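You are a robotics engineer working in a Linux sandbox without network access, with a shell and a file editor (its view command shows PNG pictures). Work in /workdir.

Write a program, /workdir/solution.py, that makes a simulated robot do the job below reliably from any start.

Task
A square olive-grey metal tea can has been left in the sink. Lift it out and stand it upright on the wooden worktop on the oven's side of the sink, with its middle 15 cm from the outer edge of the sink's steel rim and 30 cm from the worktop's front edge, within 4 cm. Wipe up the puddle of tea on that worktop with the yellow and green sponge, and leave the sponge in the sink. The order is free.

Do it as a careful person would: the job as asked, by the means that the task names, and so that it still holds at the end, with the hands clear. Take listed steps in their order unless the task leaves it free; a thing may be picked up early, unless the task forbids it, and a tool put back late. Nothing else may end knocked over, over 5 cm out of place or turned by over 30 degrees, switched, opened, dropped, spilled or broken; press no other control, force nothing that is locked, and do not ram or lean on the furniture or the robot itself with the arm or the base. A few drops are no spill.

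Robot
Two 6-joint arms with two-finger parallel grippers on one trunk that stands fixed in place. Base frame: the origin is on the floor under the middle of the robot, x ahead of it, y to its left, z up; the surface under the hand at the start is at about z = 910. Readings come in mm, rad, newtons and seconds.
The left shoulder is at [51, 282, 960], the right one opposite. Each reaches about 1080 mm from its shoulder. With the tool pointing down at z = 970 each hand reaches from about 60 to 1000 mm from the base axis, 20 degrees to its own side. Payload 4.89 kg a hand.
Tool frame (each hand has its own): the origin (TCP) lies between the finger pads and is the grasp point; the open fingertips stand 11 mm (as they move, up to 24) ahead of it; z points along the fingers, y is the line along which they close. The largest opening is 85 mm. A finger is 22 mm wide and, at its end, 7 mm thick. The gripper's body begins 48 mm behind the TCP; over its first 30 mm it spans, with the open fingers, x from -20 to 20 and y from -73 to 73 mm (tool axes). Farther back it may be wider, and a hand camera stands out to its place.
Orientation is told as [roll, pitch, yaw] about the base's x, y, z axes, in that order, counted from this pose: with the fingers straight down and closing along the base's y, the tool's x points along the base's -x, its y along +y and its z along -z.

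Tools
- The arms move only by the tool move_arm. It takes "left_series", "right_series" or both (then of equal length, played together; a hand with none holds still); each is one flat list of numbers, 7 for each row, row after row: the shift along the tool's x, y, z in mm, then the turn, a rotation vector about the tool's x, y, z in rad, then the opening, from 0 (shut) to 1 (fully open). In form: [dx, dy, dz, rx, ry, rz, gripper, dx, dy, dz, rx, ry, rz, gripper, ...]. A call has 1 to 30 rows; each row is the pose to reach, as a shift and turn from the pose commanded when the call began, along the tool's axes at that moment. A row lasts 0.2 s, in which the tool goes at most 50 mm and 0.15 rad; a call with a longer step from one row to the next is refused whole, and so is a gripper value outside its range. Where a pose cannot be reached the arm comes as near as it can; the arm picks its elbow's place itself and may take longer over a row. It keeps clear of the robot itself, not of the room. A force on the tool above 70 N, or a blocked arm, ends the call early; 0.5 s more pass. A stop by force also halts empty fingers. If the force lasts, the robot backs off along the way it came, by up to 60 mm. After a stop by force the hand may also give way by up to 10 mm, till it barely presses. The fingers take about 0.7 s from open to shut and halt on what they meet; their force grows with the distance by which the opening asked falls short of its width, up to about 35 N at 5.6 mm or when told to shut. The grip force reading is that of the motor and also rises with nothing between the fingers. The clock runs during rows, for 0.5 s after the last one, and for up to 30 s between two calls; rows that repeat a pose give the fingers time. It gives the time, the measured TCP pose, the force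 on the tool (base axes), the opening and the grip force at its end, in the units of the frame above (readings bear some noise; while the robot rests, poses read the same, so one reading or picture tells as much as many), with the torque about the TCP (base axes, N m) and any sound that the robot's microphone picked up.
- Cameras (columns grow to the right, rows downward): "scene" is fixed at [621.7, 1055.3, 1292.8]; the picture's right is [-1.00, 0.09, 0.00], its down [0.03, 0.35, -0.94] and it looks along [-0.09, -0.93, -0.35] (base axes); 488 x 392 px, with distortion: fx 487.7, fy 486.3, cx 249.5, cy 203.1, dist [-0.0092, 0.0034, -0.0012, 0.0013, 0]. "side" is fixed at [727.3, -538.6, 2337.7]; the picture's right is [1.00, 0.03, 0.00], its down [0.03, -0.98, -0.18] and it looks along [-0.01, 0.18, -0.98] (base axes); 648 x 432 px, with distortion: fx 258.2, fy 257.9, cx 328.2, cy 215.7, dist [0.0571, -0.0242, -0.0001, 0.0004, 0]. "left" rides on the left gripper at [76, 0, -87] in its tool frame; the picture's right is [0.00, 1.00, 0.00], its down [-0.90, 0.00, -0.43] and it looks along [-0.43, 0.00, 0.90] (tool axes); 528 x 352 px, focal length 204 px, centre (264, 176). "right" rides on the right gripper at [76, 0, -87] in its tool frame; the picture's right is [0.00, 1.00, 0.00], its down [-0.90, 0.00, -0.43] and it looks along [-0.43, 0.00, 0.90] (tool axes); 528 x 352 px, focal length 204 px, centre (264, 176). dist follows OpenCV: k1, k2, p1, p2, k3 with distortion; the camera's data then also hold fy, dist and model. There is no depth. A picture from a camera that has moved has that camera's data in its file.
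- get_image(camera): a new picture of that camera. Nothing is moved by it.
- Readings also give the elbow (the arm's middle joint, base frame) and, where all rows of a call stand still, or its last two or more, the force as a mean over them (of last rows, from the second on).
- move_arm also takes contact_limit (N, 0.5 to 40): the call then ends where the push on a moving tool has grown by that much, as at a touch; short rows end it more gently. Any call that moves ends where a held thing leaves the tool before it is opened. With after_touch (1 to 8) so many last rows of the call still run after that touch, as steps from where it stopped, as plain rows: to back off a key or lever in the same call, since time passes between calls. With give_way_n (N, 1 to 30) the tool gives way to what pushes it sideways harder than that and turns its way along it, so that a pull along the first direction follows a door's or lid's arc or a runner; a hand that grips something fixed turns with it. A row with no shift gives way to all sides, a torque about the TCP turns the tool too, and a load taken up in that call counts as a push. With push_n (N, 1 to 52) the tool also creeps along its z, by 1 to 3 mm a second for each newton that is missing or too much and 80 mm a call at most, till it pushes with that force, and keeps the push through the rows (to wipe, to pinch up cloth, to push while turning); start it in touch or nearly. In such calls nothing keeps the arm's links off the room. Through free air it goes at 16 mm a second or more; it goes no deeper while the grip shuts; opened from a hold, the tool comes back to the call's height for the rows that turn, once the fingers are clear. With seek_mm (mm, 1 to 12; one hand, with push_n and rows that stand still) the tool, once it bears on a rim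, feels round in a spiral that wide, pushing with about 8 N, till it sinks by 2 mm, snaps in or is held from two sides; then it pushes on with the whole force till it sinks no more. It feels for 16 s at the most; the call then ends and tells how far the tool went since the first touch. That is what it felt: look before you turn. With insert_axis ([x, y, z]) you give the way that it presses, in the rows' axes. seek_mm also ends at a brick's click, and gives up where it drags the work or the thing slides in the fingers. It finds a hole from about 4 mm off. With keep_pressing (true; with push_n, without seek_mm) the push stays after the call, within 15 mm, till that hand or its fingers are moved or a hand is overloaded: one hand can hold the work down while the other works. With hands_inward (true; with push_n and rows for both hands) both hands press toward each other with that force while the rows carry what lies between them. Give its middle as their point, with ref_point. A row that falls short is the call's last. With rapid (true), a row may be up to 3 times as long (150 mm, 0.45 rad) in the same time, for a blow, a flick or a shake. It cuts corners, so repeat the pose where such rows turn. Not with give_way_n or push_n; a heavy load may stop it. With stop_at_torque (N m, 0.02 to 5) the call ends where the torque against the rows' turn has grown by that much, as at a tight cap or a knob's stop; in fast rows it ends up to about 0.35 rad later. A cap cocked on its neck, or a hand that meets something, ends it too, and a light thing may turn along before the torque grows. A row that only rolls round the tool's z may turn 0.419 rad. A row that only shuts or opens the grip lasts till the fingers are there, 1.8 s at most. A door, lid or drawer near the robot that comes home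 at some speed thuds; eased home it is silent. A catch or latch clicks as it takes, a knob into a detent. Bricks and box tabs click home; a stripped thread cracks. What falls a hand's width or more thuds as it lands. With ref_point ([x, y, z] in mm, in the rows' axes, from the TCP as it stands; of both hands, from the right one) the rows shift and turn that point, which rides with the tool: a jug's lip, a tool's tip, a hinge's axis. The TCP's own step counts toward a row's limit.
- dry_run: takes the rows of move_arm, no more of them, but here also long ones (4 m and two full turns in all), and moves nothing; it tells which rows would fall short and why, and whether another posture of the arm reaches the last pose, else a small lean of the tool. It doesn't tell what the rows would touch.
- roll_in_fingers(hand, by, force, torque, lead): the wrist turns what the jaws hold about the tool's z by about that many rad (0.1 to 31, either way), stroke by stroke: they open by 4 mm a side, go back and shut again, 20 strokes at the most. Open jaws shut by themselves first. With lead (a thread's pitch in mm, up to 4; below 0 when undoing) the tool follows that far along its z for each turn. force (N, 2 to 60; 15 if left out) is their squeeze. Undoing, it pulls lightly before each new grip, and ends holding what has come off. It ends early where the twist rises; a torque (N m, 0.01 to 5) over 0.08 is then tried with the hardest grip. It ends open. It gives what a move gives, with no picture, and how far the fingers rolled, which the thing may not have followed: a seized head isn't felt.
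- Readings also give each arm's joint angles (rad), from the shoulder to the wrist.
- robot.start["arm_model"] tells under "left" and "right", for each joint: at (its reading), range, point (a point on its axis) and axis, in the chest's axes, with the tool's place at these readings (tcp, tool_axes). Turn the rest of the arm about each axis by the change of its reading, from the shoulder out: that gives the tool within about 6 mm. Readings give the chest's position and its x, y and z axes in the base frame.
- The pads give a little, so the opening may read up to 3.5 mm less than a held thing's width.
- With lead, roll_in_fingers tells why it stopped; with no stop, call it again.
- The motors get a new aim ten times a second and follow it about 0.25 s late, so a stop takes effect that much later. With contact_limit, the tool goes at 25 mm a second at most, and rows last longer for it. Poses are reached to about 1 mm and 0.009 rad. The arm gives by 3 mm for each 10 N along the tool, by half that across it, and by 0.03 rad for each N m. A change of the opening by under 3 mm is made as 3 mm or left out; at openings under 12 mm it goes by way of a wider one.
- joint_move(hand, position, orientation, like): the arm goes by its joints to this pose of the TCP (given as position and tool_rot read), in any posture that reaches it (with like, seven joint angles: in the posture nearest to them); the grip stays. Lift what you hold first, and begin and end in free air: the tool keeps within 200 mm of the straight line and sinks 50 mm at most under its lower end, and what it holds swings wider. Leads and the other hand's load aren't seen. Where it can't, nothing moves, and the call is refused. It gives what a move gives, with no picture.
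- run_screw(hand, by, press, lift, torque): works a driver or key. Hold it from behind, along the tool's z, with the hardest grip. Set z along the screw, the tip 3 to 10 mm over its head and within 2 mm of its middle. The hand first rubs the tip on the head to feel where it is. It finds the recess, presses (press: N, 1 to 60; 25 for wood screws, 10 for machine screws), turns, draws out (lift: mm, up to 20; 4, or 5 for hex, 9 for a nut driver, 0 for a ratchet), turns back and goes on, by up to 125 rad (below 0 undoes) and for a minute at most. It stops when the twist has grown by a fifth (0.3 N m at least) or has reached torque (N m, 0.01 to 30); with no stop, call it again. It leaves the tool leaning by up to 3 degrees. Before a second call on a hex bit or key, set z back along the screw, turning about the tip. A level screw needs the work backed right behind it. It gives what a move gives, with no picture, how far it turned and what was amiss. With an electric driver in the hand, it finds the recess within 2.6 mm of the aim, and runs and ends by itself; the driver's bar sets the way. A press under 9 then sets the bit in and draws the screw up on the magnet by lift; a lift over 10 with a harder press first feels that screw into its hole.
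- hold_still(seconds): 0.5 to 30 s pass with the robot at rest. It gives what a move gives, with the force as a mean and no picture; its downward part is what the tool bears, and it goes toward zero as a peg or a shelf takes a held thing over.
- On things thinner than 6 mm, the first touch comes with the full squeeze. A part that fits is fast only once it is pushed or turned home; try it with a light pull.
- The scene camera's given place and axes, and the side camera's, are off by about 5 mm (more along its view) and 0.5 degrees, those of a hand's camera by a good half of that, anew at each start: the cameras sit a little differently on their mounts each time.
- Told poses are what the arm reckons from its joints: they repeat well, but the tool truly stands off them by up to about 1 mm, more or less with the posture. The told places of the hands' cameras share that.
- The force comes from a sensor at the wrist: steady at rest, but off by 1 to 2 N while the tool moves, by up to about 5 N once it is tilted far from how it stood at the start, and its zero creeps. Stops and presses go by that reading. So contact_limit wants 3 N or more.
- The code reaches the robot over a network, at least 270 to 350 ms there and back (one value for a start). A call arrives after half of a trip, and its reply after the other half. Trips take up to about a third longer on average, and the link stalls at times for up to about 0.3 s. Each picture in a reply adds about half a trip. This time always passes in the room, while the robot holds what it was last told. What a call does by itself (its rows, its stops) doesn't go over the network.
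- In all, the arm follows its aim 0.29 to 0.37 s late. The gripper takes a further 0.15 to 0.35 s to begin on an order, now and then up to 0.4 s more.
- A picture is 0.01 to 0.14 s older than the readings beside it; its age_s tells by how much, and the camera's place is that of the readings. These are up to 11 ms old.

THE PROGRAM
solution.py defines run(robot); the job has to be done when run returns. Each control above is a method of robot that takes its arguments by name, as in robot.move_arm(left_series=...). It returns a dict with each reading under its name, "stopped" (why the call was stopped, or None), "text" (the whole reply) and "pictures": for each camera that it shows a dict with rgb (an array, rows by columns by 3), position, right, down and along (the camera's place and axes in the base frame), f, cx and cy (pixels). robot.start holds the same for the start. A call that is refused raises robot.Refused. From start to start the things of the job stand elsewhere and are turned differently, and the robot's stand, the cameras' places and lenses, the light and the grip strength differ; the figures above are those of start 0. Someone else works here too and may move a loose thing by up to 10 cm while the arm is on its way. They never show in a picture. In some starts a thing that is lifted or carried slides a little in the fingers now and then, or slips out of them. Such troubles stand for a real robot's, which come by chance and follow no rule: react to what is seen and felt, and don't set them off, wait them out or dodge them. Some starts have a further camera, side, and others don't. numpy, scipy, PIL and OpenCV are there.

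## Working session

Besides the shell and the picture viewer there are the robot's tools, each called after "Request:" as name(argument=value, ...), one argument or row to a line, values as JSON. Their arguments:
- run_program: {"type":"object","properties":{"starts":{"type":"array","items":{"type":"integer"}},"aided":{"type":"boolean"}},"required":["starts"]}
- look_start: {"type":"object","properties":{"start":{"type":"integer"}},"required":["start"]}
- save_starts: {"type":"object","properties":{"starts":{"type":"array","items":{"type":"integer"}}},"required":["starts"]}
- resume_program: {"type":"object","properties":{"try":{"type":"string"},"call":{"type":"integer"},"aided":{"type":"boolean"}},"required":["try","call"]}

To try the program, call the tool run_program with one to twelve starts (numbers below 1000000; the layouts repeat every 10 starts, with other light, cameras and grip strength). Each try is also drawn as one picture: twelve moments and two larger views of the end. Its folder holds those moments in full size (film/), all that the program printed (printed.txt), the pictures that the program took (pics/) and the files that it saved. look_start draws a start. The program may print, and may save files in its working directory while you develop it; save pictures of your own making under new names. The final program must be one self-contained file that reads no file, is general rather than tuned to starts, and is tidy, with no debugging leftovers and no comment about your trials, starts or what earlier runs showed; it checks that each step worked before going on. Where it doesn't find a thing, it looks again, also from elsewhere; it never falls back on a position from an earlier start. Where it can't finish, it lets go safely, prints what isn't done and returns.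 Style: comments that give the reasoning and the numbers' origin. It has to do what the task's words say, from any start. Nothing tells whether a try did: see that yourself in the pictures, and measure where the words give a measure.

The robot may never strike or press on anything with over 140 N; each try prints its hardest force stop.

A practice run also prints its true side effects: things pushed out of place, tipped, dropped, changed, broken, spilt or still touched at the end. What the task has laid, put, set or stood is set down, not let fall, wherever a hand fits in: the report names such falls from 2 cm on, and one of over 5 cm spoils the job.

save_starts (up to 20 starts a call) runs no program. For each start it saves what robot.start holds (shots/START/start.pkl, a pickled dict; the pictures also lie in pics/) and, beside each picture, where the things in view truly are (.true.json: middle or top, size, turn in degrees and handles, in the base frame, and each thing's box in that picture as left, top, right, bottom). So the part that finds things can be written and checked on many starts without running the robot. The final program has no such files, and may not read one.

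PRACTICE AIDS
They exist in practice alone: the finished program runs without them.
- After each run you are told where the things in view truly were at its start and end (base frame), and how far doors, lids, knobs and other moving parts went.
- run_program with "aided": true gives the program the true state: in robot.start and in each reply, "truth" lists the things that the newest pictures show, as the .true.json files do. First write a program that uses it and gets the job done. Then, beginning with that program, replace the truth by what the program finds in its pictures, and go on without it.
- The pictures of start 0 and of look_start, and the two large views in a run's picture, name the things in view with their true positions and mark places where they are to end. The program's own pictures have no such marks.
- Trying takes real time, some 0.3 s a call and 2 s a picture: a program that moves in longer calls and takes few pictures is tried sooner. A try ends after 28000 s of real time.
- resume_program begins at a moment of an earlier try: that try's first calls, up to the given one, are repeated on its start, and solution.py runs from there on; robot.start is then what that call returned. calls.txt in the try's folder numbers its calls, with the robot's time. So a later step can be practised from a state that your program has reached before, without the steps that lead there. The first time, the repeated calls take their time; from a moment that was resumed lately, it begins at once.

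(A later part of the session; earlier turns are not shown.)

```bash
cd /workdir/dev; wc -l p?.py; cat p0.py p1.py p2.py
```

```text
   87 p0.py
  124 p1.py
  145 p2.py
  200 p3.py
  224 p4.py
  417 p5.py
 1197 total
"""Wipe up the tea, leave the sponge in the sink, and stand the tea can on the worktop.

The sponge goes first, because it may lie where the can is to stand and the can would be in the
way of the wiping. Everything is placed relative to the sink, which is found in the pictures.
Every step starts from a fresh look, is checked afterwards and is repeated if it didn't work.

Lengths are mm and angles rad. A pose is [x, y, z, roll, pitch, yaw] as the robot tells it, except
that yaw runs on past half a turn, so that it also says which way round the wrist is wound.
"""
import collections
import heapq
import itertools

import cv2
import numpy as np
from scipy import ndimage
from scipy.spatial.distance import cdist
from scipy.spatial.transform import Rotation

# The kitchen, measured in pictures. x and y count from the middle of the sink's bowl, x toward
# the wall and y to the left; the oven is on the right.
WORKTOP_Z = 910.0
RIM_Z = 912.0
FLOOR_Z = 740.0                     # of the bowl
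MOUTH = np.array([185.0, 230.0])    # half sizes of the bowl at the rim ...
BOTTOM = np.array([173.0, 218.0])   # ... and at its floor
BOWL_CORNER = 50.0                  # radius
RIM_FRONT = -223.0
RIM_SIDE = 270.0
WALL_X = 295.0
CLEAR_X = -370.0                    # ahead of the worktop and the handles under it
SPOUT_X, TAP_X, SPOUT_Z, BOW_Z = 45.0, 235.0, 1117.0, 1171.0   # the tap is a bow on two uprights

# The things: half sizes.
CAN = np.array([39.0, 39.0, 47.5])
SPONGE = np.array([45.0, 30.0, 16.0])
UPRIGHT, LYING, UPSIDE_DOWN = 0.0, np.pi / 2, np.pi     # tilts; the can may land in any after a slip

# The task: from the rim's outer edge and from the worktop's front edge.
GOAL_FROM_RIM = 150.0
GOAL_FROM_FRONT = 300.0

OPEN = 85.0                         # the largest opening
TOOL_DOWN = np.diag([-1.0, 1.0, -1.0])
HANDS = ("right", "left")


class Trouble(Exception):
    """A step went wrong in a way that a fresh look and another attempt may mend."""


def axes_of(poses):
    """The tool's axes (columns, base frame) for one pose or an array of them."""
    return Rotation.from_euler("xyz", np.asarray(poses)[..., 3:]).as_matrix() @ TOOL_DOWN


def turn_z(angles):
    """Rotation matrices about the vertical."""
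    return Rotation.from_rotvec(np.multiply.outer(angles, [0.0, 0.0, 1.0])).as_matrix()


def turn_y(angle):
    return Rotation.from_rotvec([0.0, angle, 0.0]).as_matrix()


def wrapped(angle, period=2 * np.pi):
    return (angle + period / 2) % period - period / 2


def grid(*values):
    """All combinations of the given values, one to a row."""
    return np.stack(np.meshgrid(*values, indexing="ij"), -1).reshape(-1, len(values)).astype(float)


def shifted(pose, shift):
    return np.asarray(pose) + np.r_[shift, 0.0, 0.0, 0.0]


def climb(score, start, steps, rounds):
    """Maximise score(rows of parameters) on ever finer grids round the start."""
    best, steps = np.array(start, float), np.array(steps, float)
    offsets = grid(*[np.arange(-2, 3)] * len(best))
    for _ in range(rounds):
        trials = best + offsets * steps
        scores = score(trials)
        best, steps = trials[np.argmax(scores)], steps / 2
    return best, scores.max()


# ---------------------------------------------------------------- the room and the arms as shapes

class Kitchen:
    """Where the fixed furniture is, given the bowl's middle and the worktop's direction."""

    def __init__(self, x, y, yaw):
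        self.origin, self.yaw, self.turn = np.array([x, y, 0.0]), yaw, turn_z(yaw)

    def to_base(self, points):
        return np.asarray(points, float) @ self.turn.T + self.origin

    def to_local(self, points):
        return (np.asarray(points, float) - self.origin) @ self.turn

    @staticmethod
    def inside_bowl(local):
        """Level distance from the bowl's wall (or, higher up, its mouth); negative outside."""
        height = np.clip((local[..., 2:] - FLOOR_Z) / (RIM_Z - FLOOR_Z), 0, 1)
        beyond = np.abs(local[..., :2]) - (BOTTOM + height * (MOUTH - BOTTOM) - BOWL_CORNER)
        return (BOWL_CORNER - np.linalg.norm(np.maximum(beyond, 0), axis=-1)
                - np.minimum(beyond.max(-1), 0))

    def in_sight(self, eye, points):
        """Whether the counter leaves the points open to view: those in the bowl through its mouth."""
        eye, points = self.to_local(eye), self.to_local(points)
        depth = RIM_Z - points[..., 2:]
        share = np.clip(depth / np.maximum(eye[2] - points[..., 2:], 1), 0, 1)
        return (depth[..., 0] < 5) | (self.inside_bowl(points + share * (eye - points)) > 3)

    def surfaces(self, step):
        """Spots where a thing can rest: on the bowl's floor, round the sink and on the oven's side."""
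        floor = grid(np.arange(-MOUTH[0], MOUTH[0], step), np.arange(-MOUTH[1], MOUTH[1], step), [FLOOR_Z])
        top = grid(np.arange(-300, WALL_X - 25, step), np.arange(-1100, RIM_SIDE + 60, step), [WORKTOP_Z])
        return self.to_base(np.r_[floor[self.inside_bowl(floor) > 25], top[self.inside_bowl(top) < 0]])

    def distance(self, points):
        """Distance from the counter with its bowl, the wall, the window sill and the tap."""
        local = self.to_local(points)
        x, y, z = np.moveaxis(local, -1, 0)
        inside = self.inside_bowl(local)
        beside = np.maximum.reduce([inside, CLEAR_X - x, 0 * x])
        counter = np.where(z < RIM_Z, np.minimum(np.maximum(inside, CLEAR_X - x), z - FLOOR_Z),
                           np.hypot(beside, z - RIM_Z))
        sill = np.hypot(np.maximum(WALL_X - 110 - x, 0), np.maximum(1290 - z, 0))
        middle, radius = (SPOUT_X + TAP_X) / 2, (TAP_X - SPOUT_X) / 2
        bow = np.where(z > BOW_Z, np.abs(np.hypot(x - middle, z - BOW_Z) - radius),
                       np.minimum(np.hypot(x - SPOUT_X, np.maximum(SPOUT_Z + 13 - z, 0)),
                                  np.abs(x - TAP_X)))
        tap = np.hypot(bow, y) - 13                 # the tube's radius
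        # The tap's foot and its lever, which stands up to 75 mm to the right, as one block.
        lever = np.linalg.norm([x - TAP_X, y - np.clip(y, -55, 0), np.maximum(z - 1045, 0)], axis=0) - 27
        return np.minimum.reduce([counter, WALL_X - x, sill, tap, lever])


def fingertip(width):
    """How far the fingertips stand ahead of the TCP: 11 mm when open, 24 when shut."""
    return 24 - 13 * (width / OPEN) ** 2


def hand_balls(width):
    """The gripper and the wrist's last link as balls: rows of x, y, z (tool axes) and radius."""
    half, tip = width / 2, fingertip(width)
    finger = [(x, half + 4, tip - back, 6) for x in (-6, 6) for back in (5, 16, 27)]
    finger += [(0, half + 11, tip - 42, 15), (0, half / 2 + 33, -55, 20), (0, 50, -72, 23), (0, 22, -68, 22)]
    body = [(0, 0, z, 42) for z in (-115, -145, -175, -205, -235, -260)]
    camera = [(80, 0, -98, 22), (55, 0, -110, 14), (-42, 0, -100, 25)]
    return np.array(finger + [(x, -y, z, r) for x, y, z, r in finger] + body + camera, float)


def box_balls(centre, turn, half):
    """A box as balls about 26 mm apart (base frame)."""
    lines = [np.linspace(13 - h, h - 13, max(1, round(h / 13))) for h in half]
    centres = grid(*lines) @ turn.T + centre
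    return np.c_[centres, np.full(len(centres), 16.0)]


class ArmShape:
    """Closed-form posture of one arm (elbow up, as it starts) and the balls that it fills."""

    # Link lengths as robot.start["arm_model"] gives them.
    UPPER, FORE, WRIST, TOOL, OFFSET = 425.0, 392.0, 100.0, 242.0, 134.0
    ROLL_RANGE = 3.0                # the last joint ends at 3.054

    def __init__(self, start, hand):
        self.base = np.add(start["chest position"], start["arm_model"][hand]["point"][0])
        self.side = -1.0 if hand == "left" else 1.0     # the wrist is offset toward the other arm
        self.padding = 0.0                              # added to the links' radii

    def heading(self, point):
        """Direction of the arm's plane when the wrist is over this point."""
        x, y = np.moveaxis(np.asarray(point)[..., :2] - self.base[:2], -1, 0)
        return np.arctan2(y, x) - self.side * np.arcsin(self.OFFSET / np.maximum(np.hypot(x, y), self.OFFSET))

    def solve(self, poses, axes):
        """For rows of poses: mm to spare before the arm's limits, and balls along its links."""
        along = axes[:, :, 2]
        wrist = poses[:, :3] - self.TOOL * along
        heading = self.heading(wrist)
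        out = np.c_[np.cos(heading), np.sin(heading), 0 * heading]
        across = np.c_[-out[:, 1], out[:, 0], 0 * heading]
        link = np.cross(along, across)
        link /= np.linalg.norm(link, axis=1, keepdims=True)
        knuckle = wrist - self.WRIST * link
        ahead, up = ((knuckle - self.base) * out).sum(1), knuckle[:, 2] - self.base[2]
        span = np.hypot(ahead, up)
        rise = np.arctan2(up, ahead) + np.arccos(np.clip(
            (span ** 2 + self.UPPER ** 2 - self.FORE ** 2) / (2 * span * self.UPPER), -1, 1))
        elbow = self.base + self.UPPER * (np.cos(rise)[:, None] * out + np.outer(np.sin(rise), [0, 0, 1]))
        offset = self.side * self.OFFSET * across
        roll = np.arctan2((axes[:, :, 1] * -link).sum(1), (axes[:, :, 0] * -link).sum(1))
        wound = poses[:, 5] - heading
        roll = wound + wrapped(roll - wound)
        # 7 mm short of full stretch the elbow still has 15 degrees. The limits are known better than
        # the room is, so a mm of reach counts double, and a rad of the last joint as 200 mm.
        spare = np.minimum.reduce([2 * (self.UPPER + self.FORE - 7 - span), ahead - 40,
                                   200 * (self.ROLL_RANGE - np.abs(roll))])
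        # The radii have 10 mm added, as the wrist's sensor feels no touch of the links. The forearm's
        # end, which comes nearest to the rim when the hand is in the bowl, reaches 70 mm from its axis.
        chains = [(wrist, knuckle, 3, 55), (knuckle, knuckle - offset * 1.3, 5, 80),
                  (knuckle - offset, elbow, 9, 70), (elbow + offset, self.base + offset, 7, 75)]
        centres = np.concatenate([np.linspace(a, b, n, axis=1) for a, b, n, _ in chains], 1)
        return spare, centres, np.concatenate([[r] * n for _, _, n, r in chains]) + self.padding


# ---------------------------------------------------------------------------------------- seeing

class View:
    """One picture with its camera, read at points of the room."""

    def __init__(self, picture, tool=None, width=OPEN, mount=(0.0, 0.0, 0.0)):
        """A hand's camera also needs the tool's pose and opening, and the error of its mount."""
        self.rgb = np.asarray(picture["rgb"], np.float32)
        self.position = np.array(picture["position"], float)
        self.axes = np.array([picture["right"], picture["down"], picture["along"]], float).T
        self.focal = np.array([picture["f"], picture.get("fy", picture["f"])])
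        self.centre = np.array([picture["cx"], picture["cy"]]) - 0.5    # pixel 0 spans 0 to 1
        self.lens = picture.get("dist")
        # In logarithms the light's strength and colour only add a constant.
        self.log = np.log(self.rgb + 12)
        self.tensors = {}
        # Green over the mean of red and blue, which a warm or a cold light hardly changes. Against
        # the rest of the picture it is 0.22 or more on the sponge, green or yellow, and 0.1 on tea.
        self.green = cv2.GaussianBlur(self.log @ np.float32([-0.5, 1, -0.5]), (0, 0), 0.7)
        self.green -= np.median(self.green)
        self.free = np.ones(self.rgb.shape[:2], np.float32)     # 0 where the hand hides the room
        if tool is not None:
            self.position += axes_of(tool) @ mount
            self.hide_hand(tool, width)

    def hide_hand(self, tool, width):
        half, tip = width / 2, fingertip(width)
        parts = [grid((-12, 12), (half - 2, half + 10), (tip + 2, tip - 38)),
                 np.r_[grid((-16, 16), (half - 2, half + 18), (tip - 36,)), grid((-21, 21), (14, 76), (-72,))],
                 grid((-20, 20), (0, 40), (-48, -70))]
        for corners, side in itertools.product(parts, (1, -1)):
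            self.hide((corners * [1, side, 1]) @ axes_of(tool).T + tool[:3])

    def hide(self, points, margin=0):
        """Mark as not free what lies behind the hull of the points, grown by the margin."""
        if len(points):
            pixels = self.pixels(points[:, None] + margin * np.r_[np.eye(3), -np.eye(3)]).reshape(-1, 2)
            cv2.fillConvexPoly(self.free, cv2.convexHull(np.round(pixels).astype(np.int32)), 0)

    def pixels(self, points):
        seen = (points - self.position) @ self.axes
        depth = np.maximum(seen[..., 2], 1e-3)
        x, y = np.clip(seen[..., 0] / depth, -9, 9), np.clip(seen[..., 1] / depth, -9, 9)
        if self.lens is not None:
            k1, k2, p1, p2, k3 = self.lens
            r2 = np.minimum(x * x + y * y, 2.5)     # farther out the polynomial may fold back
            gain = 1 + r2 * (k1 + r2 * (k2 + r2 * k3))
            x, y = (x * gain + 2 * p1 * x * y + p2 * (r2 + 2 * x * x),
                    y * gain + 2 * p2 * x * y + p1 * (r2 + 2 * y * y))
        return (np.stack([x, y], -1) * self.focal + self.centre).astype(np.float32)

    @staticmethod
    def read(image, pixels):
        """The image at a two-dimensional array of pixels; 0 outside."""
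        return np.concatenate([cv2.remap(image, part, None, cv2.INTER_LINEAR)     # takes < 32767 rows
                               for part in np.array_split(pixels, len(pixels) // 30000 + 1)])

    def edge_support(self, points, directions, blur):
        """How clearly (-1 to 1) the picture has an edge through each point along its direction.

        Either side may be the brighter one and contrast counts only up to a point, since steel
        shows whatever it mirrors. Also gives whether each point is in free view.
        """
        if blur not in self.tensors:
            smooth = cv2.GaussianBlur(self.log, (0, 0), 0.7)
            dx, dy = (cv2.Sobel(smooth, -1, *order) / 8 for order in ((1, 0), (0, 1)))
            tensor = np.dstack([(dx * dx - dy * dy).mean(2), 2 * (dx * dy).mean(2)])
            size = np.sqrt((dx * dx + dy * dy).mean(2))[..., None]
            tensor /= (size + 1e-4) * (size + 0.05)     # a slope of 5 % a pixel counts half
            self.tensors[blur] = cv2.GaussianBlur(tensor, (0, 0), blur) if blur else tensor
        pixels = self.pixels(points)
        u, v = np.moveaxis(self.pixels(points + 2 * directions) - pixels, -1, 0)
        tensor = self.read(self.tensors[blur], pixels)
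        support = (tensor[..., 0] * (v * v - u * u) - tensor[..., 1] * 2 * u * v) / (u * u + v * v + 1e-9)
        return support, self.read(self.free, pixels) > 0.99


def segments(ends, count):
    """Points spread along line segments (pairs of ends), and their directions."""
    ends = np.asarray(ends, float)
    run = ends[:, 1] - ends[:, 0]
    points = ends[:, :1] + ((np.arange(count) + 0.5) / count)[:, None] * run[:, None]
    return points.reshape(-1, 3), np.repeat(run / np.linalg.norm(run, axis=1, keepdims=True), count, 0)


def placed(points, places):
    """Points of a shape for each row of places (x, y, yaw)."""
    return (np.einsum("nij,mj->nmi", turn_z(places[:, 2]), points)
            + np.c_[places[:, :2], np.zeros(len(places))][:, None])


def find_sink(views, near=None):
    """The kitchen, from the straight edges of the bowl's mouth and the rim; None if not in view."""
    (a, b), z = MOUTH, RIM_Z
    p, q = MOUTH - BOWL_CORNER
    points, directions = segments(
        [[(s * a, -q, z), (s * a, q, z)] for s in (-1, 1)] + [[(-p, s * b, z), (p, s * b, z)] for s in (-1, 1)]
        + [[(-a, s * RIM_SIDE, z), (a, s * RIM_SIDE, z)] for s in (-1, 1)]
        + [[(RIM_FRONT, -b, z), (RIM_FRONT, b, z)]], 8)

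    def score(places, blur):
        total = 0
        for view in views:
            support, free = view.edge_support(placed(points, places), placed(directions, places * [0, 0, 1]), blur)
            total = total + (support * free).mean(1)
        return total / len(views)

    if near is None:
        # The robot faces the counter, with the sink somewhere within the reach of its arms.
        places = grid(np.arange(450, 1000, 8), np.arange(-800, 800, 8), (-0.06, 0, 0.06))
        starts = places[np.argsort(-score(places, 1.5))[:12]]
    else:
        starts = [[*near.origin[:2], near.yaw]]
    place, quality = max((climb(lambda places: score(places, 0.5), start, (4, 4, 0.02), 4) for start in starts),
                         key=lambda found: found[1])
    find_sink.q = quality #DEV
    return Kitchen(*place) if quality > 0.17 else None


def mount_error(view, tool, width):
    """How far a hand's camera sits off its told place (tool axes), from the open fingers in its picture.

    The error is some 3 mm, as much as the fingers have to spare beside the can.
    """
    # A finger's end as it shows: its rounded edges take a millimetre or so off the told size.
    half, tip, side, thick = width / 2, fingertip(width) - 1.5, 10.2, 7.0
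    corners = np.array([(-side, half, tip - 30), (-side, half, tip), (side, half, tip),
                        (side, half + thick, tip), (side, half + thick, tip - 15)])
    outline = np.stack([corners[:-1], corners[1:]], 1)
    points, directions = segments(np.r_[outline, outline * [1, -1, 1]], 8)
    outward = np.repeat([(0, -1, 0), (0, -1, 0), (1, 0, 1), (0, 1, 0)], 8, 0)
    outward = np.r_[outward, outward * [1, -1, 1]]
    axes = axes_of(tool)

    def score(errors, blur):
        seen = (points - errors[:, None]) @ axes.T + tool[:3]
        support, _ = view.edge_support(seen, directions @ axes.T, blur)
        # The fingers are black, so the outline has to be darker on their side than on the other.
        inner, outer = (view.read(view.log, view.pixels(seen + way * outward @ axes.T)).mean(2) for way in (-1, 1))
        return (support + 0.5 * np.clip(outer - inner, -1, 1)).mean(1)

    errors = grid(*[np.arange(-12, 12.1, 1.2)] * 3)
    return climb(lambda errors: score(errors, 0), errors[np.argmax(score(errors, 1.0))], (0.6, 0.6, 0.6), 3)[0]
```

```bash
cd /workdir/dev; cat p3.py
```

```text
def find_front_edge(views, kitchen):
    """x of the worktop's front edge beside the sink; None if it isn't in view.

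    It is the first long line ahead of the rim: farther out come the oven's handle and the floor.
    """
    xs = np.arange(RIM_FRONT - 25, RIM_FRONT - 170, -1)
    lines = kitchen.to_base(grid(xs, np.arange(-700, -100, 10), [WORKTOP_Z])).reshape(len(xs), -1, 3)
    total, count = 0, 0
    for view in views:
        sides = [view.pixels(lines + way * kitchen.turn[:, 0]) for way in (-3, 3)]
        free = np.minimum(*[view.read(view.free, side) for side in sides]) > 0.99
        step = np.linalg.norm(view.read(view.log, sides[0]) - view.read(view.log, sides[1]), axis=2)
        total, count = total + (step * free).sum(1), count + free.sum(1)
    clear = total / np.maximum(count, 20) > 0.3     # the joints between the staves reach half of that
    return xs[np.argmax(clear)] - 3 if clear.any() else None


class Box:
    """The can or the sponge, by the middle of its foot, its yaw, its half sizes and its tilt.

    The tilt is about its own y, so a lying can has its lid toward its yaw.
    """

    def __init__(self, foot, yaw, half, tilt=UPRIGHT):
        self.yaw, self.half, self.tilt = yaw, half, tilt
        self.height = 2 * half[0 if tilt == LYING else 2]
        self.centre = np.add(foot, [0, 0, self.height / 2])
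        # The jaws close along its y, and it is the same to them after this turn.
        self.symmetry = np.pi / 2 if half[0] == half[1] and tilt != LYING else np.pi

    def grip_point(self, depth):
        """The point this deep under its top; if it lies, also this deep under its lid."""
        toward_lid = self.half[2] - depth if self.tilt == LYING else 0
        return self.centre + turn_z(self.yaw) @ [toward_lid, 0, self.height / 2 - depth]

    def balls(self):
        return box_balls(self.centre, turn_z(self.yaw) @ turn_y(self.tilt), self.half)

    def in_sink(self):
        return self.centre[2] < RIM_Z


# A box's twelve edges: -1 or 1 tells on which sides each one lies, 0 along which axis it runs.
EDGES = np.array([np.roll([0, a, b], k) for k in range(3) for a in (-1, 1) for b in (-1, 1)], float)
ALONG = 1 - np.abs(EDGES)
ROUNDING = 6.0      # radius of the can's and the sponge's edges


def box_edges(view, centres, turns, halves, count):
    """Points on the edges of boxes where this camera sees them curve away.

    For each box and point it gives the place, the edge's direction, the outward direction in the
    picture, and how many of the edge's two faces show: with one, it is part of the outline.
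    """
    eye = np.einsum("nji,nj->ni", turns, view.position - centres)[:, None]
    cores = EDGES * (halves - ROUNDING)
    outward = np.cross(ALONG, eye - cores)
    outward *= np.sign((outward * EDGES).sum(2, keepdims=True)) / np.linalg.norm(outward, axis=2, keepdims=True)
    shown = (EDGES * eye > halves).sum(2)
    middles = cores + ROUNDING * np.where((shown == 2)[..., None], EDGES * 0.7, outward)
    shares = (2 * np.arange(count) + 1 - count) / count
    points = middles[:, :, None] + (ALONG * (halves - ROUNDING))[:, None] * shares[:, None]
    back = turns.transpose(0, 2, 1)
    return (points.reshape(len(centres), -1, 3) @ back + centres[:, None], np.repeat(ALONG, count, 0) @ back,
            np.repeat(outward, count, 1) @ back, np.repeat(shown, count, 1))


def best_box(score, spots, half, tilt, yaws):
    """The box with this tilt that fits best, and its score: tries the spots and yaws, then refines a few."""
    if not len(spots):
        return None, 0.0
    raised = Box(np.zeros(3), 0, half, tilt).centre

    def scores(feet, yaws, fine):
        return score(feet + raised, turn_z(yaws) @ turn_y(tilt), fine)

    rough = np.array([scores(spots, np.full(len(spots), yaw), False) for yaw in yaws])
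    left, found = rough.max(0), []
    for _ in range(5):
        k = np.argmax(left)
        left[np.linalg.norm(spots - spots[k], axis=1) < 20] = -np.inf
        z = spots[k, 2]
        (x, y, yaw), quality = climb(lambda places: scores(places * [1, 1, 0] + [0, 0, z], places[:, 2], True),
                                     [*spots[k, :2], yaws[np.argmax(rough[:, k])]], (3, 3, 0.05), 4)
        found.append((Box([x, y, z], yaw, half, tilt), quality))
    return max(found, key=lambda fit: fit[1])


SIDES = np.array([(1, 0, 0), (0, 1, 0), (-1, 0, 0), (0, -1, 0)], float)


def find_can(views, kitchen, spots):
    """The can, if it stands or lies on one of the spots: by its edges, as its lid mirrors all colours."""
    of_lid = EDGES[:, 2] > 0
    halves = CAN - np.where(of_lid[:, None], [0.5, 0.5, 0], [2.7, 2.7, 0])  # the lid laps over the body
    # Pairs of points on each side: on the lid's band, which is 11 mm high, and on the body next to it.
    seam = np.array([[37 * side + np.cross(side, [0, 0, way]) + [0, 0, z] for side in SIDES for way in (-20, 0, 20)]
                     for z in (41, 27)])

    def score(centres, turns, fine):
        count, total, weight = (8 if fine else 3), 0, 0
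        for view in views:
            points, directions, _, shown = box_edges(view, centres, turns, halves, count)
            support, free = view.edge_support(points, directions, 0.5 if fine else 1.5)
            # The dark body's edges show less well, and not at all between two of its faces.
            weights = np.where(np.repeat(of_lid, count), shown > 0, 0.5 * (shown == 1)) / count
            weights = weights * free * kitchen.in_sight(view.position, points)
            total, weight = total + (support * weights).sum(1), weight + weights.sum(1)
            # The band is brighter than the body, which tells the can's ends apart. A side counts
            # as much as it faces the camera.
            band, body = seam[:, None] @ turns.transpose(0, 2, 1) + centres[:, None]
            rays = view.position - band
            facing = (rays * (np.repeat(SIDES, 3, 0) @ turns.transpose(0, 2, 1))).sum(2) / np.linalg.norm(rays, axis=2)
            pixels = view.pixels(band), view.pixels(body)
            step = (view.read(view.log, pixels[0]) - view.read(view.log, pixels[1]))[..., 2]
            weights = (np.clip(2 * facing, 0, 1) * kitchen.in_sight(view.position, body)
                       * (np.minimum(*[view.read(view.free, at) for at in pixels]) > 0.99)) / 3
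            total, weight = total + (np.clip(step, -0.7, 0.7) * weights).sum(1), weight + weights.sum(1)
        return total / (weight + 1.5)       # so that an edge or two alone can't score high

    spots = spots[np.any([view.read(view.free, view.pixels(spots[None] + [0, 0, 45]))[0] > 0 for view in views], 0)]
    fits = [best_box(score, spots, CAN, UPRIGHT, np.radians(np.arange(0, 90, 10))),
            best_box(score, spots, CAN, LYING, np.radians(np.arange(0, 360, 12)))]
    box, quality = max(fits, key=lambda fit: fit[1])
    best_box.q = quality; best_box.fits = fits #DEV
    # The can scores about 0.5; the drain and the bowl's corners come to 0.3.
    return box if quality > 0.33 else None


def find_sponge(views, kitchen, spots):
    """The sponge, if it lies on one of the spots: the box whose outline just holds its colours."""
    coloured = [np.clip((view.green - 0.12) / 0.1, 0, 1) for view in views]

    def score(centres, turns, fine):
        total, weight = 0, 0
        for view, colour in zip(views, coloured):
            points, _, outward, shown = box_edges(view, centres, turns, SPONGE, 6)
            inner, outer = (view.pixels(points + way * outward * (3 if fine else 7)) for way in (-1, 1))
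            weights = ((shown == 1) * kitchen.in_sight(view.position, points)
                       * (np.minimum(view.read(view.free, inner), view.read(view.free, outer)) > 0.99)) / 6
            step = view.read(colour, inner) - view.read(colour, outer)
            total, weight = total + (step * weights).sum(1), weight + weights.sum(1)
        return total / (weight + 1.5)

    middles = spots[None] + [0, 0, SPONGE[2]]
    likely = np.any([view.read(view.green * view.free, view.pixels(middles))[0] > 0.2 for view in views], axis=0)
    box, quality = best_box(score, spots[likely], SPONGE, UPRIGHT, np.radians(np.arange(0, 180, 15)))
    best_box.q = quality #DEV
    return box if quality > 0.35 else None


class Tea:
    """Which points of the oven's worktop are wet. Once seen wet, a point counts so until it is seen dry."""

    STEP = 3.0

    def __init__(self, kitchen):
        xs, ys = np.arange(-300, WALL_X - 20, self.STEP), np.arange(-1000, -RIM_SIDE - 6, self.STEP)
        self.grid = kitchen.to_base(grid(xs, ys, [WORKTOP_Z])).reshape(len(xs), -1, 3)
        self.wet = np.zeros(self.grid.shape[:2], bool)
        self.reach = None       # the puddle as it was found and as far as wiping may smear it

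    def points(self):
        return self.grid[self.wet]

    def lack_of_blue(self, view):
        """How much less blue than the wood round it each point is; -inf where that can't be seen.

        Tea takes 15 to 30 % of the blue, while grain and shadow dim blue and green alike.
        """
        pixels = view.pixels(self.grid)
        free = ndimage.binary_erosion(view.read(view.free, pixels) > 0.99, iterations=2, border_value=1)
        if not free.any():
            return np.full(free.shape, -np.inf)
        colour = view.read(view.log, pixels)
        blue = ndimage.gaussian_filter(colour[..., 2] - colour[..., 1], 1.0)
        blue -= np.median(blue[free])
        # Gloss and light tint the wood too, but over wide areas: so compare within 180 mm as well.
        # What isn't wood is filled with a chequer of extremes, which leaves a median as it is.
        chequer = 255 * (np.indices(free.shape).sum(0) % 2)
        levels = np.where(free & (blue < 0.08), np.clip(128 + 200 * blue, 0, 255), chequer)
        around = (cv2.medianBlur(levels.astype(np.uint8), 61) - 128.0) / 200
        lack = np.minimum(around, 0) - blue
        # The sponge's yellow lacks far more blue than tea does, and tints the wood beside it.
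        sponge = (lack > 0.4) | (view.read(view.green, pixels) > 0.27)
        return np.where(free & ~ndimage.binary_dilation(sponge, iterations=8), lack, -np.inf)

    def update(self, views):
        # Tea doesn't show where it mirrors the window, so it is enough that one view shows it.
        lack = np.max([self.lack_of_blue(view) for view in views], axis=0)
        # A patch reaches as far as some blue is lacking; its size is the area where much is.
        patches, count = ndimage.label(lack > 0.07)
        sizes = np.bincount(patches[lack > 0.12], minlength=count + 1) * self.STEP ** 2
        if self.reach is None:
            if sizes.max() < 600:       # square mm: less is no puddle
                return
            self.reach = ndimage.distance_transform_edt(patches != np.argmax(sizes)) * self.STEP < 80
        self.wet = ((sizes > 60)[patches] & self.reach) | (self.wet & np.isinf(lack))
```

```bash
cd /workdir/dev; cat p4.py
```

```text
# ---------------------------------------------------------------------------------------- moving

CAMERA = np.array([76.0, 0.0, -87.0])       # on the hand, in tool axes; then its right, down and view
CAMERA_AXES = np.array([[0, 1, 0], [-0.902, 0, -0.431], [-0.431, 0, 0.902]]).T
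NOTHING = np.zeros((0, 4))                  # as a list of balls
HOVER = 65.0    # the last look before a grasp is from this far back along the fingers
LIFT = 40.0     # a thing is lifted and lowered straight for this far: more than the sponge's height


def backed_off(poses, by):
    """The poses drawn back along the fingers."""
    poses = np.array(poses, float)
    poses[..., :3] -= by * axes_of(poses)[..., 2]
    return poses


def pose_distance(a, b):
    """How far apart poses are, with 100 mm (about the camera's arm) for each rad."""
    return np.linalg.norm((a - b) * [1, 1, 1, 100, 100, 100], axis=-1)


class Arm:
    """One arm: knows its pose, opening and load, finds free ways and moves along them."""

    MARGIN = 25.0       # kept from everything on the way: covers errors of the model and of tracking

    def __init__(self, robot, hand):
        self.robot, self.hand, self.shape = robot, hand, ArmShape(robot.start, hand)
        self.reply = robot.start
        self.pose = self.told = np.r_[self.reading("position"), self.reading("tool_rot")]
        self.opening = OPEN
        self.load = NOTHING     # balls of what it holds, in tool axes
        self.kitchen = None
        self.mount = mount_error(View(robot.start["pictures"][hand]), self.told, self.reading("width"))

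    def reading(self, name):
        return self.reply[f"{self.hand}_{name}"]

    def view(self, picture=None):
        picture = picture or self.robot.get_image(camera=self.hand)["pictures"][self.hand]
        view = View(picture, self.told, self.reading("width"), self.mount)
        view.hide(self.load[:, :3] @ axes_of(self.told).T + self.told[:3], 35)
        return view

    def room(self, poses, things=NOTHING, load=None, low=False):
        """For each pose, the mm to spare toward furniture, things (balls) and the arm's limits.

        In a low pose the fingertips are meant to be near a surface, so they count as 22 mm higher.
        """
        poses = np.atleast_2d(poses)
        axes = axes_of(poses)
        spare, centres, radii = self.shape.solve(poses, axes)
        load = self.load if load is None else load
        if len(load):       # it is carried over the counter only, never over the floor
            spare = np.minimum(spare, self.kitchen.to_local(poses[:, :3])[:, 0] - RIM_FRONT + 85)
        balls = np.r_[hand_balls(OPEN), load]
        of_hand = balls[:, :3] @ axes.transpose(0, 2, 1) + poses[:, None, :3]
        of_hand[:, balls[:, 2] > -20, 2] += 22 * low
        centres, radii = np.concatenate([centres, of_hand], 1), np.r_[radii, balls[:, 3]]
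        gaps = self.kitchen.distance(centres)
        if len(things):
            apart = cdist(centres.reshape(-1, 3), things[:, :3]) - things[:, 3]
            gaps = np.minimum(gaps, apart.min(1).reshape(gaps.shape))
        return np.minimum(spare, (gaps - radii).min(1))

    def route(self, start, end, things, load=None):
        """A short free way of straight legs, as its corners; None if none is found."""
        ends = np.array([start, end])
        room_at_ends = self.room(ends, things, load)

        def fit(poses):
            # An end that lies in a tight place asks for less room near it.
            needed = (room_at_ends - 2 + 0.12 * pose_distance(poses[:, None], ends)).min(1)
            return self.room(poses, things, load) >= np.minimum(needed, self.MARGIN)

        def free(a, b):
            poses = np.linspace(a, b, int(pose_distance(a, b) / 12) + 2)
            return fit(poses[::4]).all() and fit(poses).all()

        if free(start, end):
            return [end]
        # Corners to choose from lie round the ends and the middle, mostly above them and toward the
        # robot. Their orientations lie between those of the ends, so a level load stays level.
        steps = grid((-220, -140, -70, -25, 0, 40), (-140, -60, 0, 60, 140), (-60, 0, 60, 120, 180, 230))
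        shares = grid((0, 0.5, 1), (0, 0.5, 1))
        middles = start + np.repeat(shares, 3, axis=1) * (end - start)
        nodes = (middles[:, None] + np.c_[steps, 0 * steps]).reshape(-1, 6)
        nodes = np.unique(np.round(nodes[fit(nodes)], 3), axis=0)
        nodes = np.r_[ends, nodes[np.random.default_rng(0).permutation(len(nodes))[:500]]]
        # Best-first search; a leg is only tested when its turn comes. Each corner costs like 60 mm.
        to_end = 1.5 * pose_distance(nodes, end)
        queue, came_from = [(0.0, 0.0, 0, None)], {}
        for _ in range(6000):
            while queue and queue[0][2] in came_from:
                heapq.heappop(queue)
            if not queue:
                break
            _, cost, node, before = heapq.heappop(queue)
            if before is not None and not free(nodes[before], nodes[node]):
                continue
            came_from[node] = before
            if node == 1:
                corners = [end]
                while node != 0:
                    node = came_from[node]
                    if node != 0 and not free(nodes[came_from[node]], corners[0]):
                        corners.insert(0, nodes[node])
                return corners
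            legs = pose_distance(nodes, nodes[node])
            for k in {1, *np.argsort(legs)[:120]} - came_from.keys():
                heapq.heappush(queue, (cost + legs[k] + 60 + to_end[k], cost + legs[k] + 60, k, node))
        return None

    def line(self, target, speed=180.0, **options):
        """Go straight to the pose. Gives True if a contact_limit among the options ended the move."""
        start = self.pose
        # Rows last 0.2 s and may turn 0.15 rad; a load is turned at half that rate.
        turn = np.linalg.norm(target[3:] - start[3:]) / (0.07 if len(self.load) else 0.12)
        count = int(max(np.linalg.norm(target[:3] - start[:3]) / (0.2 * speed), turn)) + 1
        # Half steps at both ends ease the start and the stop.
        shares = np.r_[np.arange(0.5, count), count] / count
        poses = start + shares[:, None] * (target - start)
        for part in np.array_split(poses, len(poses) // 24 + 1):     # so under half a turn a call
            axes = axes_of(self.pose)
            rows = np.c_[(part[:, :3] - self.pose[:3]) @ axes,
                         Rotation.from_matrix(axes.T @ axes_of(part)).as_rotvec(),
                         np.full(len(part), self.opening / OPEN)]
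            if self.play(rows, part[-1], **options):
                return True
        if pose_distance(self.told, target) > 8:
            raise Trouble(f"the {self.hand} hand didn't get where it was sent")
        return False

    def play(self, rows, aim, **options):
        before, width = self.pose, self.reading("width")
        self.reply = self.robot.move_arm(**{f"{self.hand}_series": np.ravel(rows).tolist()}, **options)
        self.told = np.r_[self.reading("position"), self.reading("tool_rot")]
        stopped = self.reply["stopped"] or ""
        if stopped:     # somewhere between the two poses
            aim = min(np.linspace(before, aim, 20), key=lambda pose: pose_distance(
                pose, np.r_[self.told[:5], pose[5] + wrapped(self.told[5] - pose[5])]))
        self.told[5] = aim[5] + wrapped(self.told[5] - aim[5])
        # Rows count from the commanded pose, which isn't told: it is the aim, unless the arm fell short.
        off = stopped or pose_distance(self.told, aim) > 4
        self.pose = self.told.copy() if off else aim + 0.3 * (self.told - aim)
        if len(self.load):
            if self.reading("width") < width - 1.5:     # the fingers are closing: see where they end
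                self.reply = self.robot.hold_still(seconds=1.0)
            if "left the tool" in stopped or not self.holds():
                self.load = NOTHING
                raise Trouble(f"the {self.hand} hand has lost what it held")
        if "blocked" in stopped:        # so that the next plan keeps farther off
            self.shape.padding += 10
        if stopped and "as much as was asked" not in stopped:
            raise Trouble(stopped)
        return bool(stopped)

    def holds(self):
        # The pinched sponge pushes back with about 6 N, where empty fingers read under 3.
        return self.reading("grasp_force") > 3.5

    def grip(self, opening):
        self.opening = opening
        self.play([0, 0, 0, 0, 0, 0, opening / OPEN], self.pose)

    def travel(self, target, things, speed=180.0):
        corners = self.route(self.pose, target, things)
        if corners is None:
            raise Trouble(f"no free way for the {self.hand} hand")
        for corner in corners:
            self.line(corner, speed)

    def touch_down(self, z):
        """Lower the load till it rests, which should be with the TCP at this height or, if it slid, above."""
        for _ in range(4):
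            before = self.pose[2]
            if not self.line(np.r_[self.pose[:2], z - 12, self.pose[3:]], 20, contact_limit=3.5):
                break
            # The force reading wanders on the move: a touch well above z counts when it comes again.
            if self.pose[2] < z + 6 or self.pose[2] > before - 5:
                return
        raise Trouble(f"the {self.hand} hand felt nothing under its load")

    def let_go(self):
        """Open and draw back: along the fingers if there is room for it, else straight up."""
        self.load = NOTHING
        self.grip(OPEN)
        ways = np.array([backed_off(self.pose, HOVER), shifted(self.pose, [0, 0, HOVER]), self.pose])
        self.line(ways[np.argmax(np.minimum(self.room(ways), 5))], 80)

    def first_reached(self, poses, costs, things, speed=180.0):
        """Go to the cheapest of the poses that has a free way to it; False if none has."""
        for pose in poses[np.argsort(costs)[:6]]:
            corners = self.route(self.pose, pose, things)
            if corners is not None:
                for corner in corners:
                    self.line(corner, speed)
                return True
        return False

    def look_at(self, point, distance, yaw, things, across=0.0):
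        """A view of the point from about this distance and heading, or None if the arm can't get one.

        With across, the point is put that far off the picture's middle (a tangent), beside a load.
        """
        lean = (0.0,) if len(self.load) else np.radians([-30, -15, 0, 15])
        choices = grid(distance * np.array([0.85, 1, 1.2]), lean, np.radians(np.arange(-90, 91, 15)),
                       (-2 * np.pi, 0, 2 * np.pi))
        poses = np.zeros((len(choices), 6))
        poses[:, 3:5] = self.pose[3:5] if len(self.load) else 0
        poses[:, 4] += choices[:, 1]
        poses[:, 5] = self.kitchen.yaw + yaw + choices[:, 2] + choices[:, 3]
        # A little above the picture's middle, since the fingers fill its lower corners.
        ray = CAMERA_AXES @ [across, -0.1, 1] / np.hypot(across, 1)
        poses[:, :3] = point - np.einsum("nij,nj->ni", axes_of(poses), CAMERA + choices[:, :1] * ray)
        costs = np.abs(choices[:, 0] / distance - 1) + np.abs(choices[:, 1]) + np.abs(choices[:, 2])
        fits = self.room(poses, things) > self.MARGIN
        return self.view() if self.first_reached(poses[fits], costs[fits], things) else None

    def park(self, things):
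        """Draw back to the arm's own side, in front of the counter, out of the other arm's way."""
        self.travel(np.array([300, -480 * self.shape.side, 1200, 0, 0, 0.0]), things)
```

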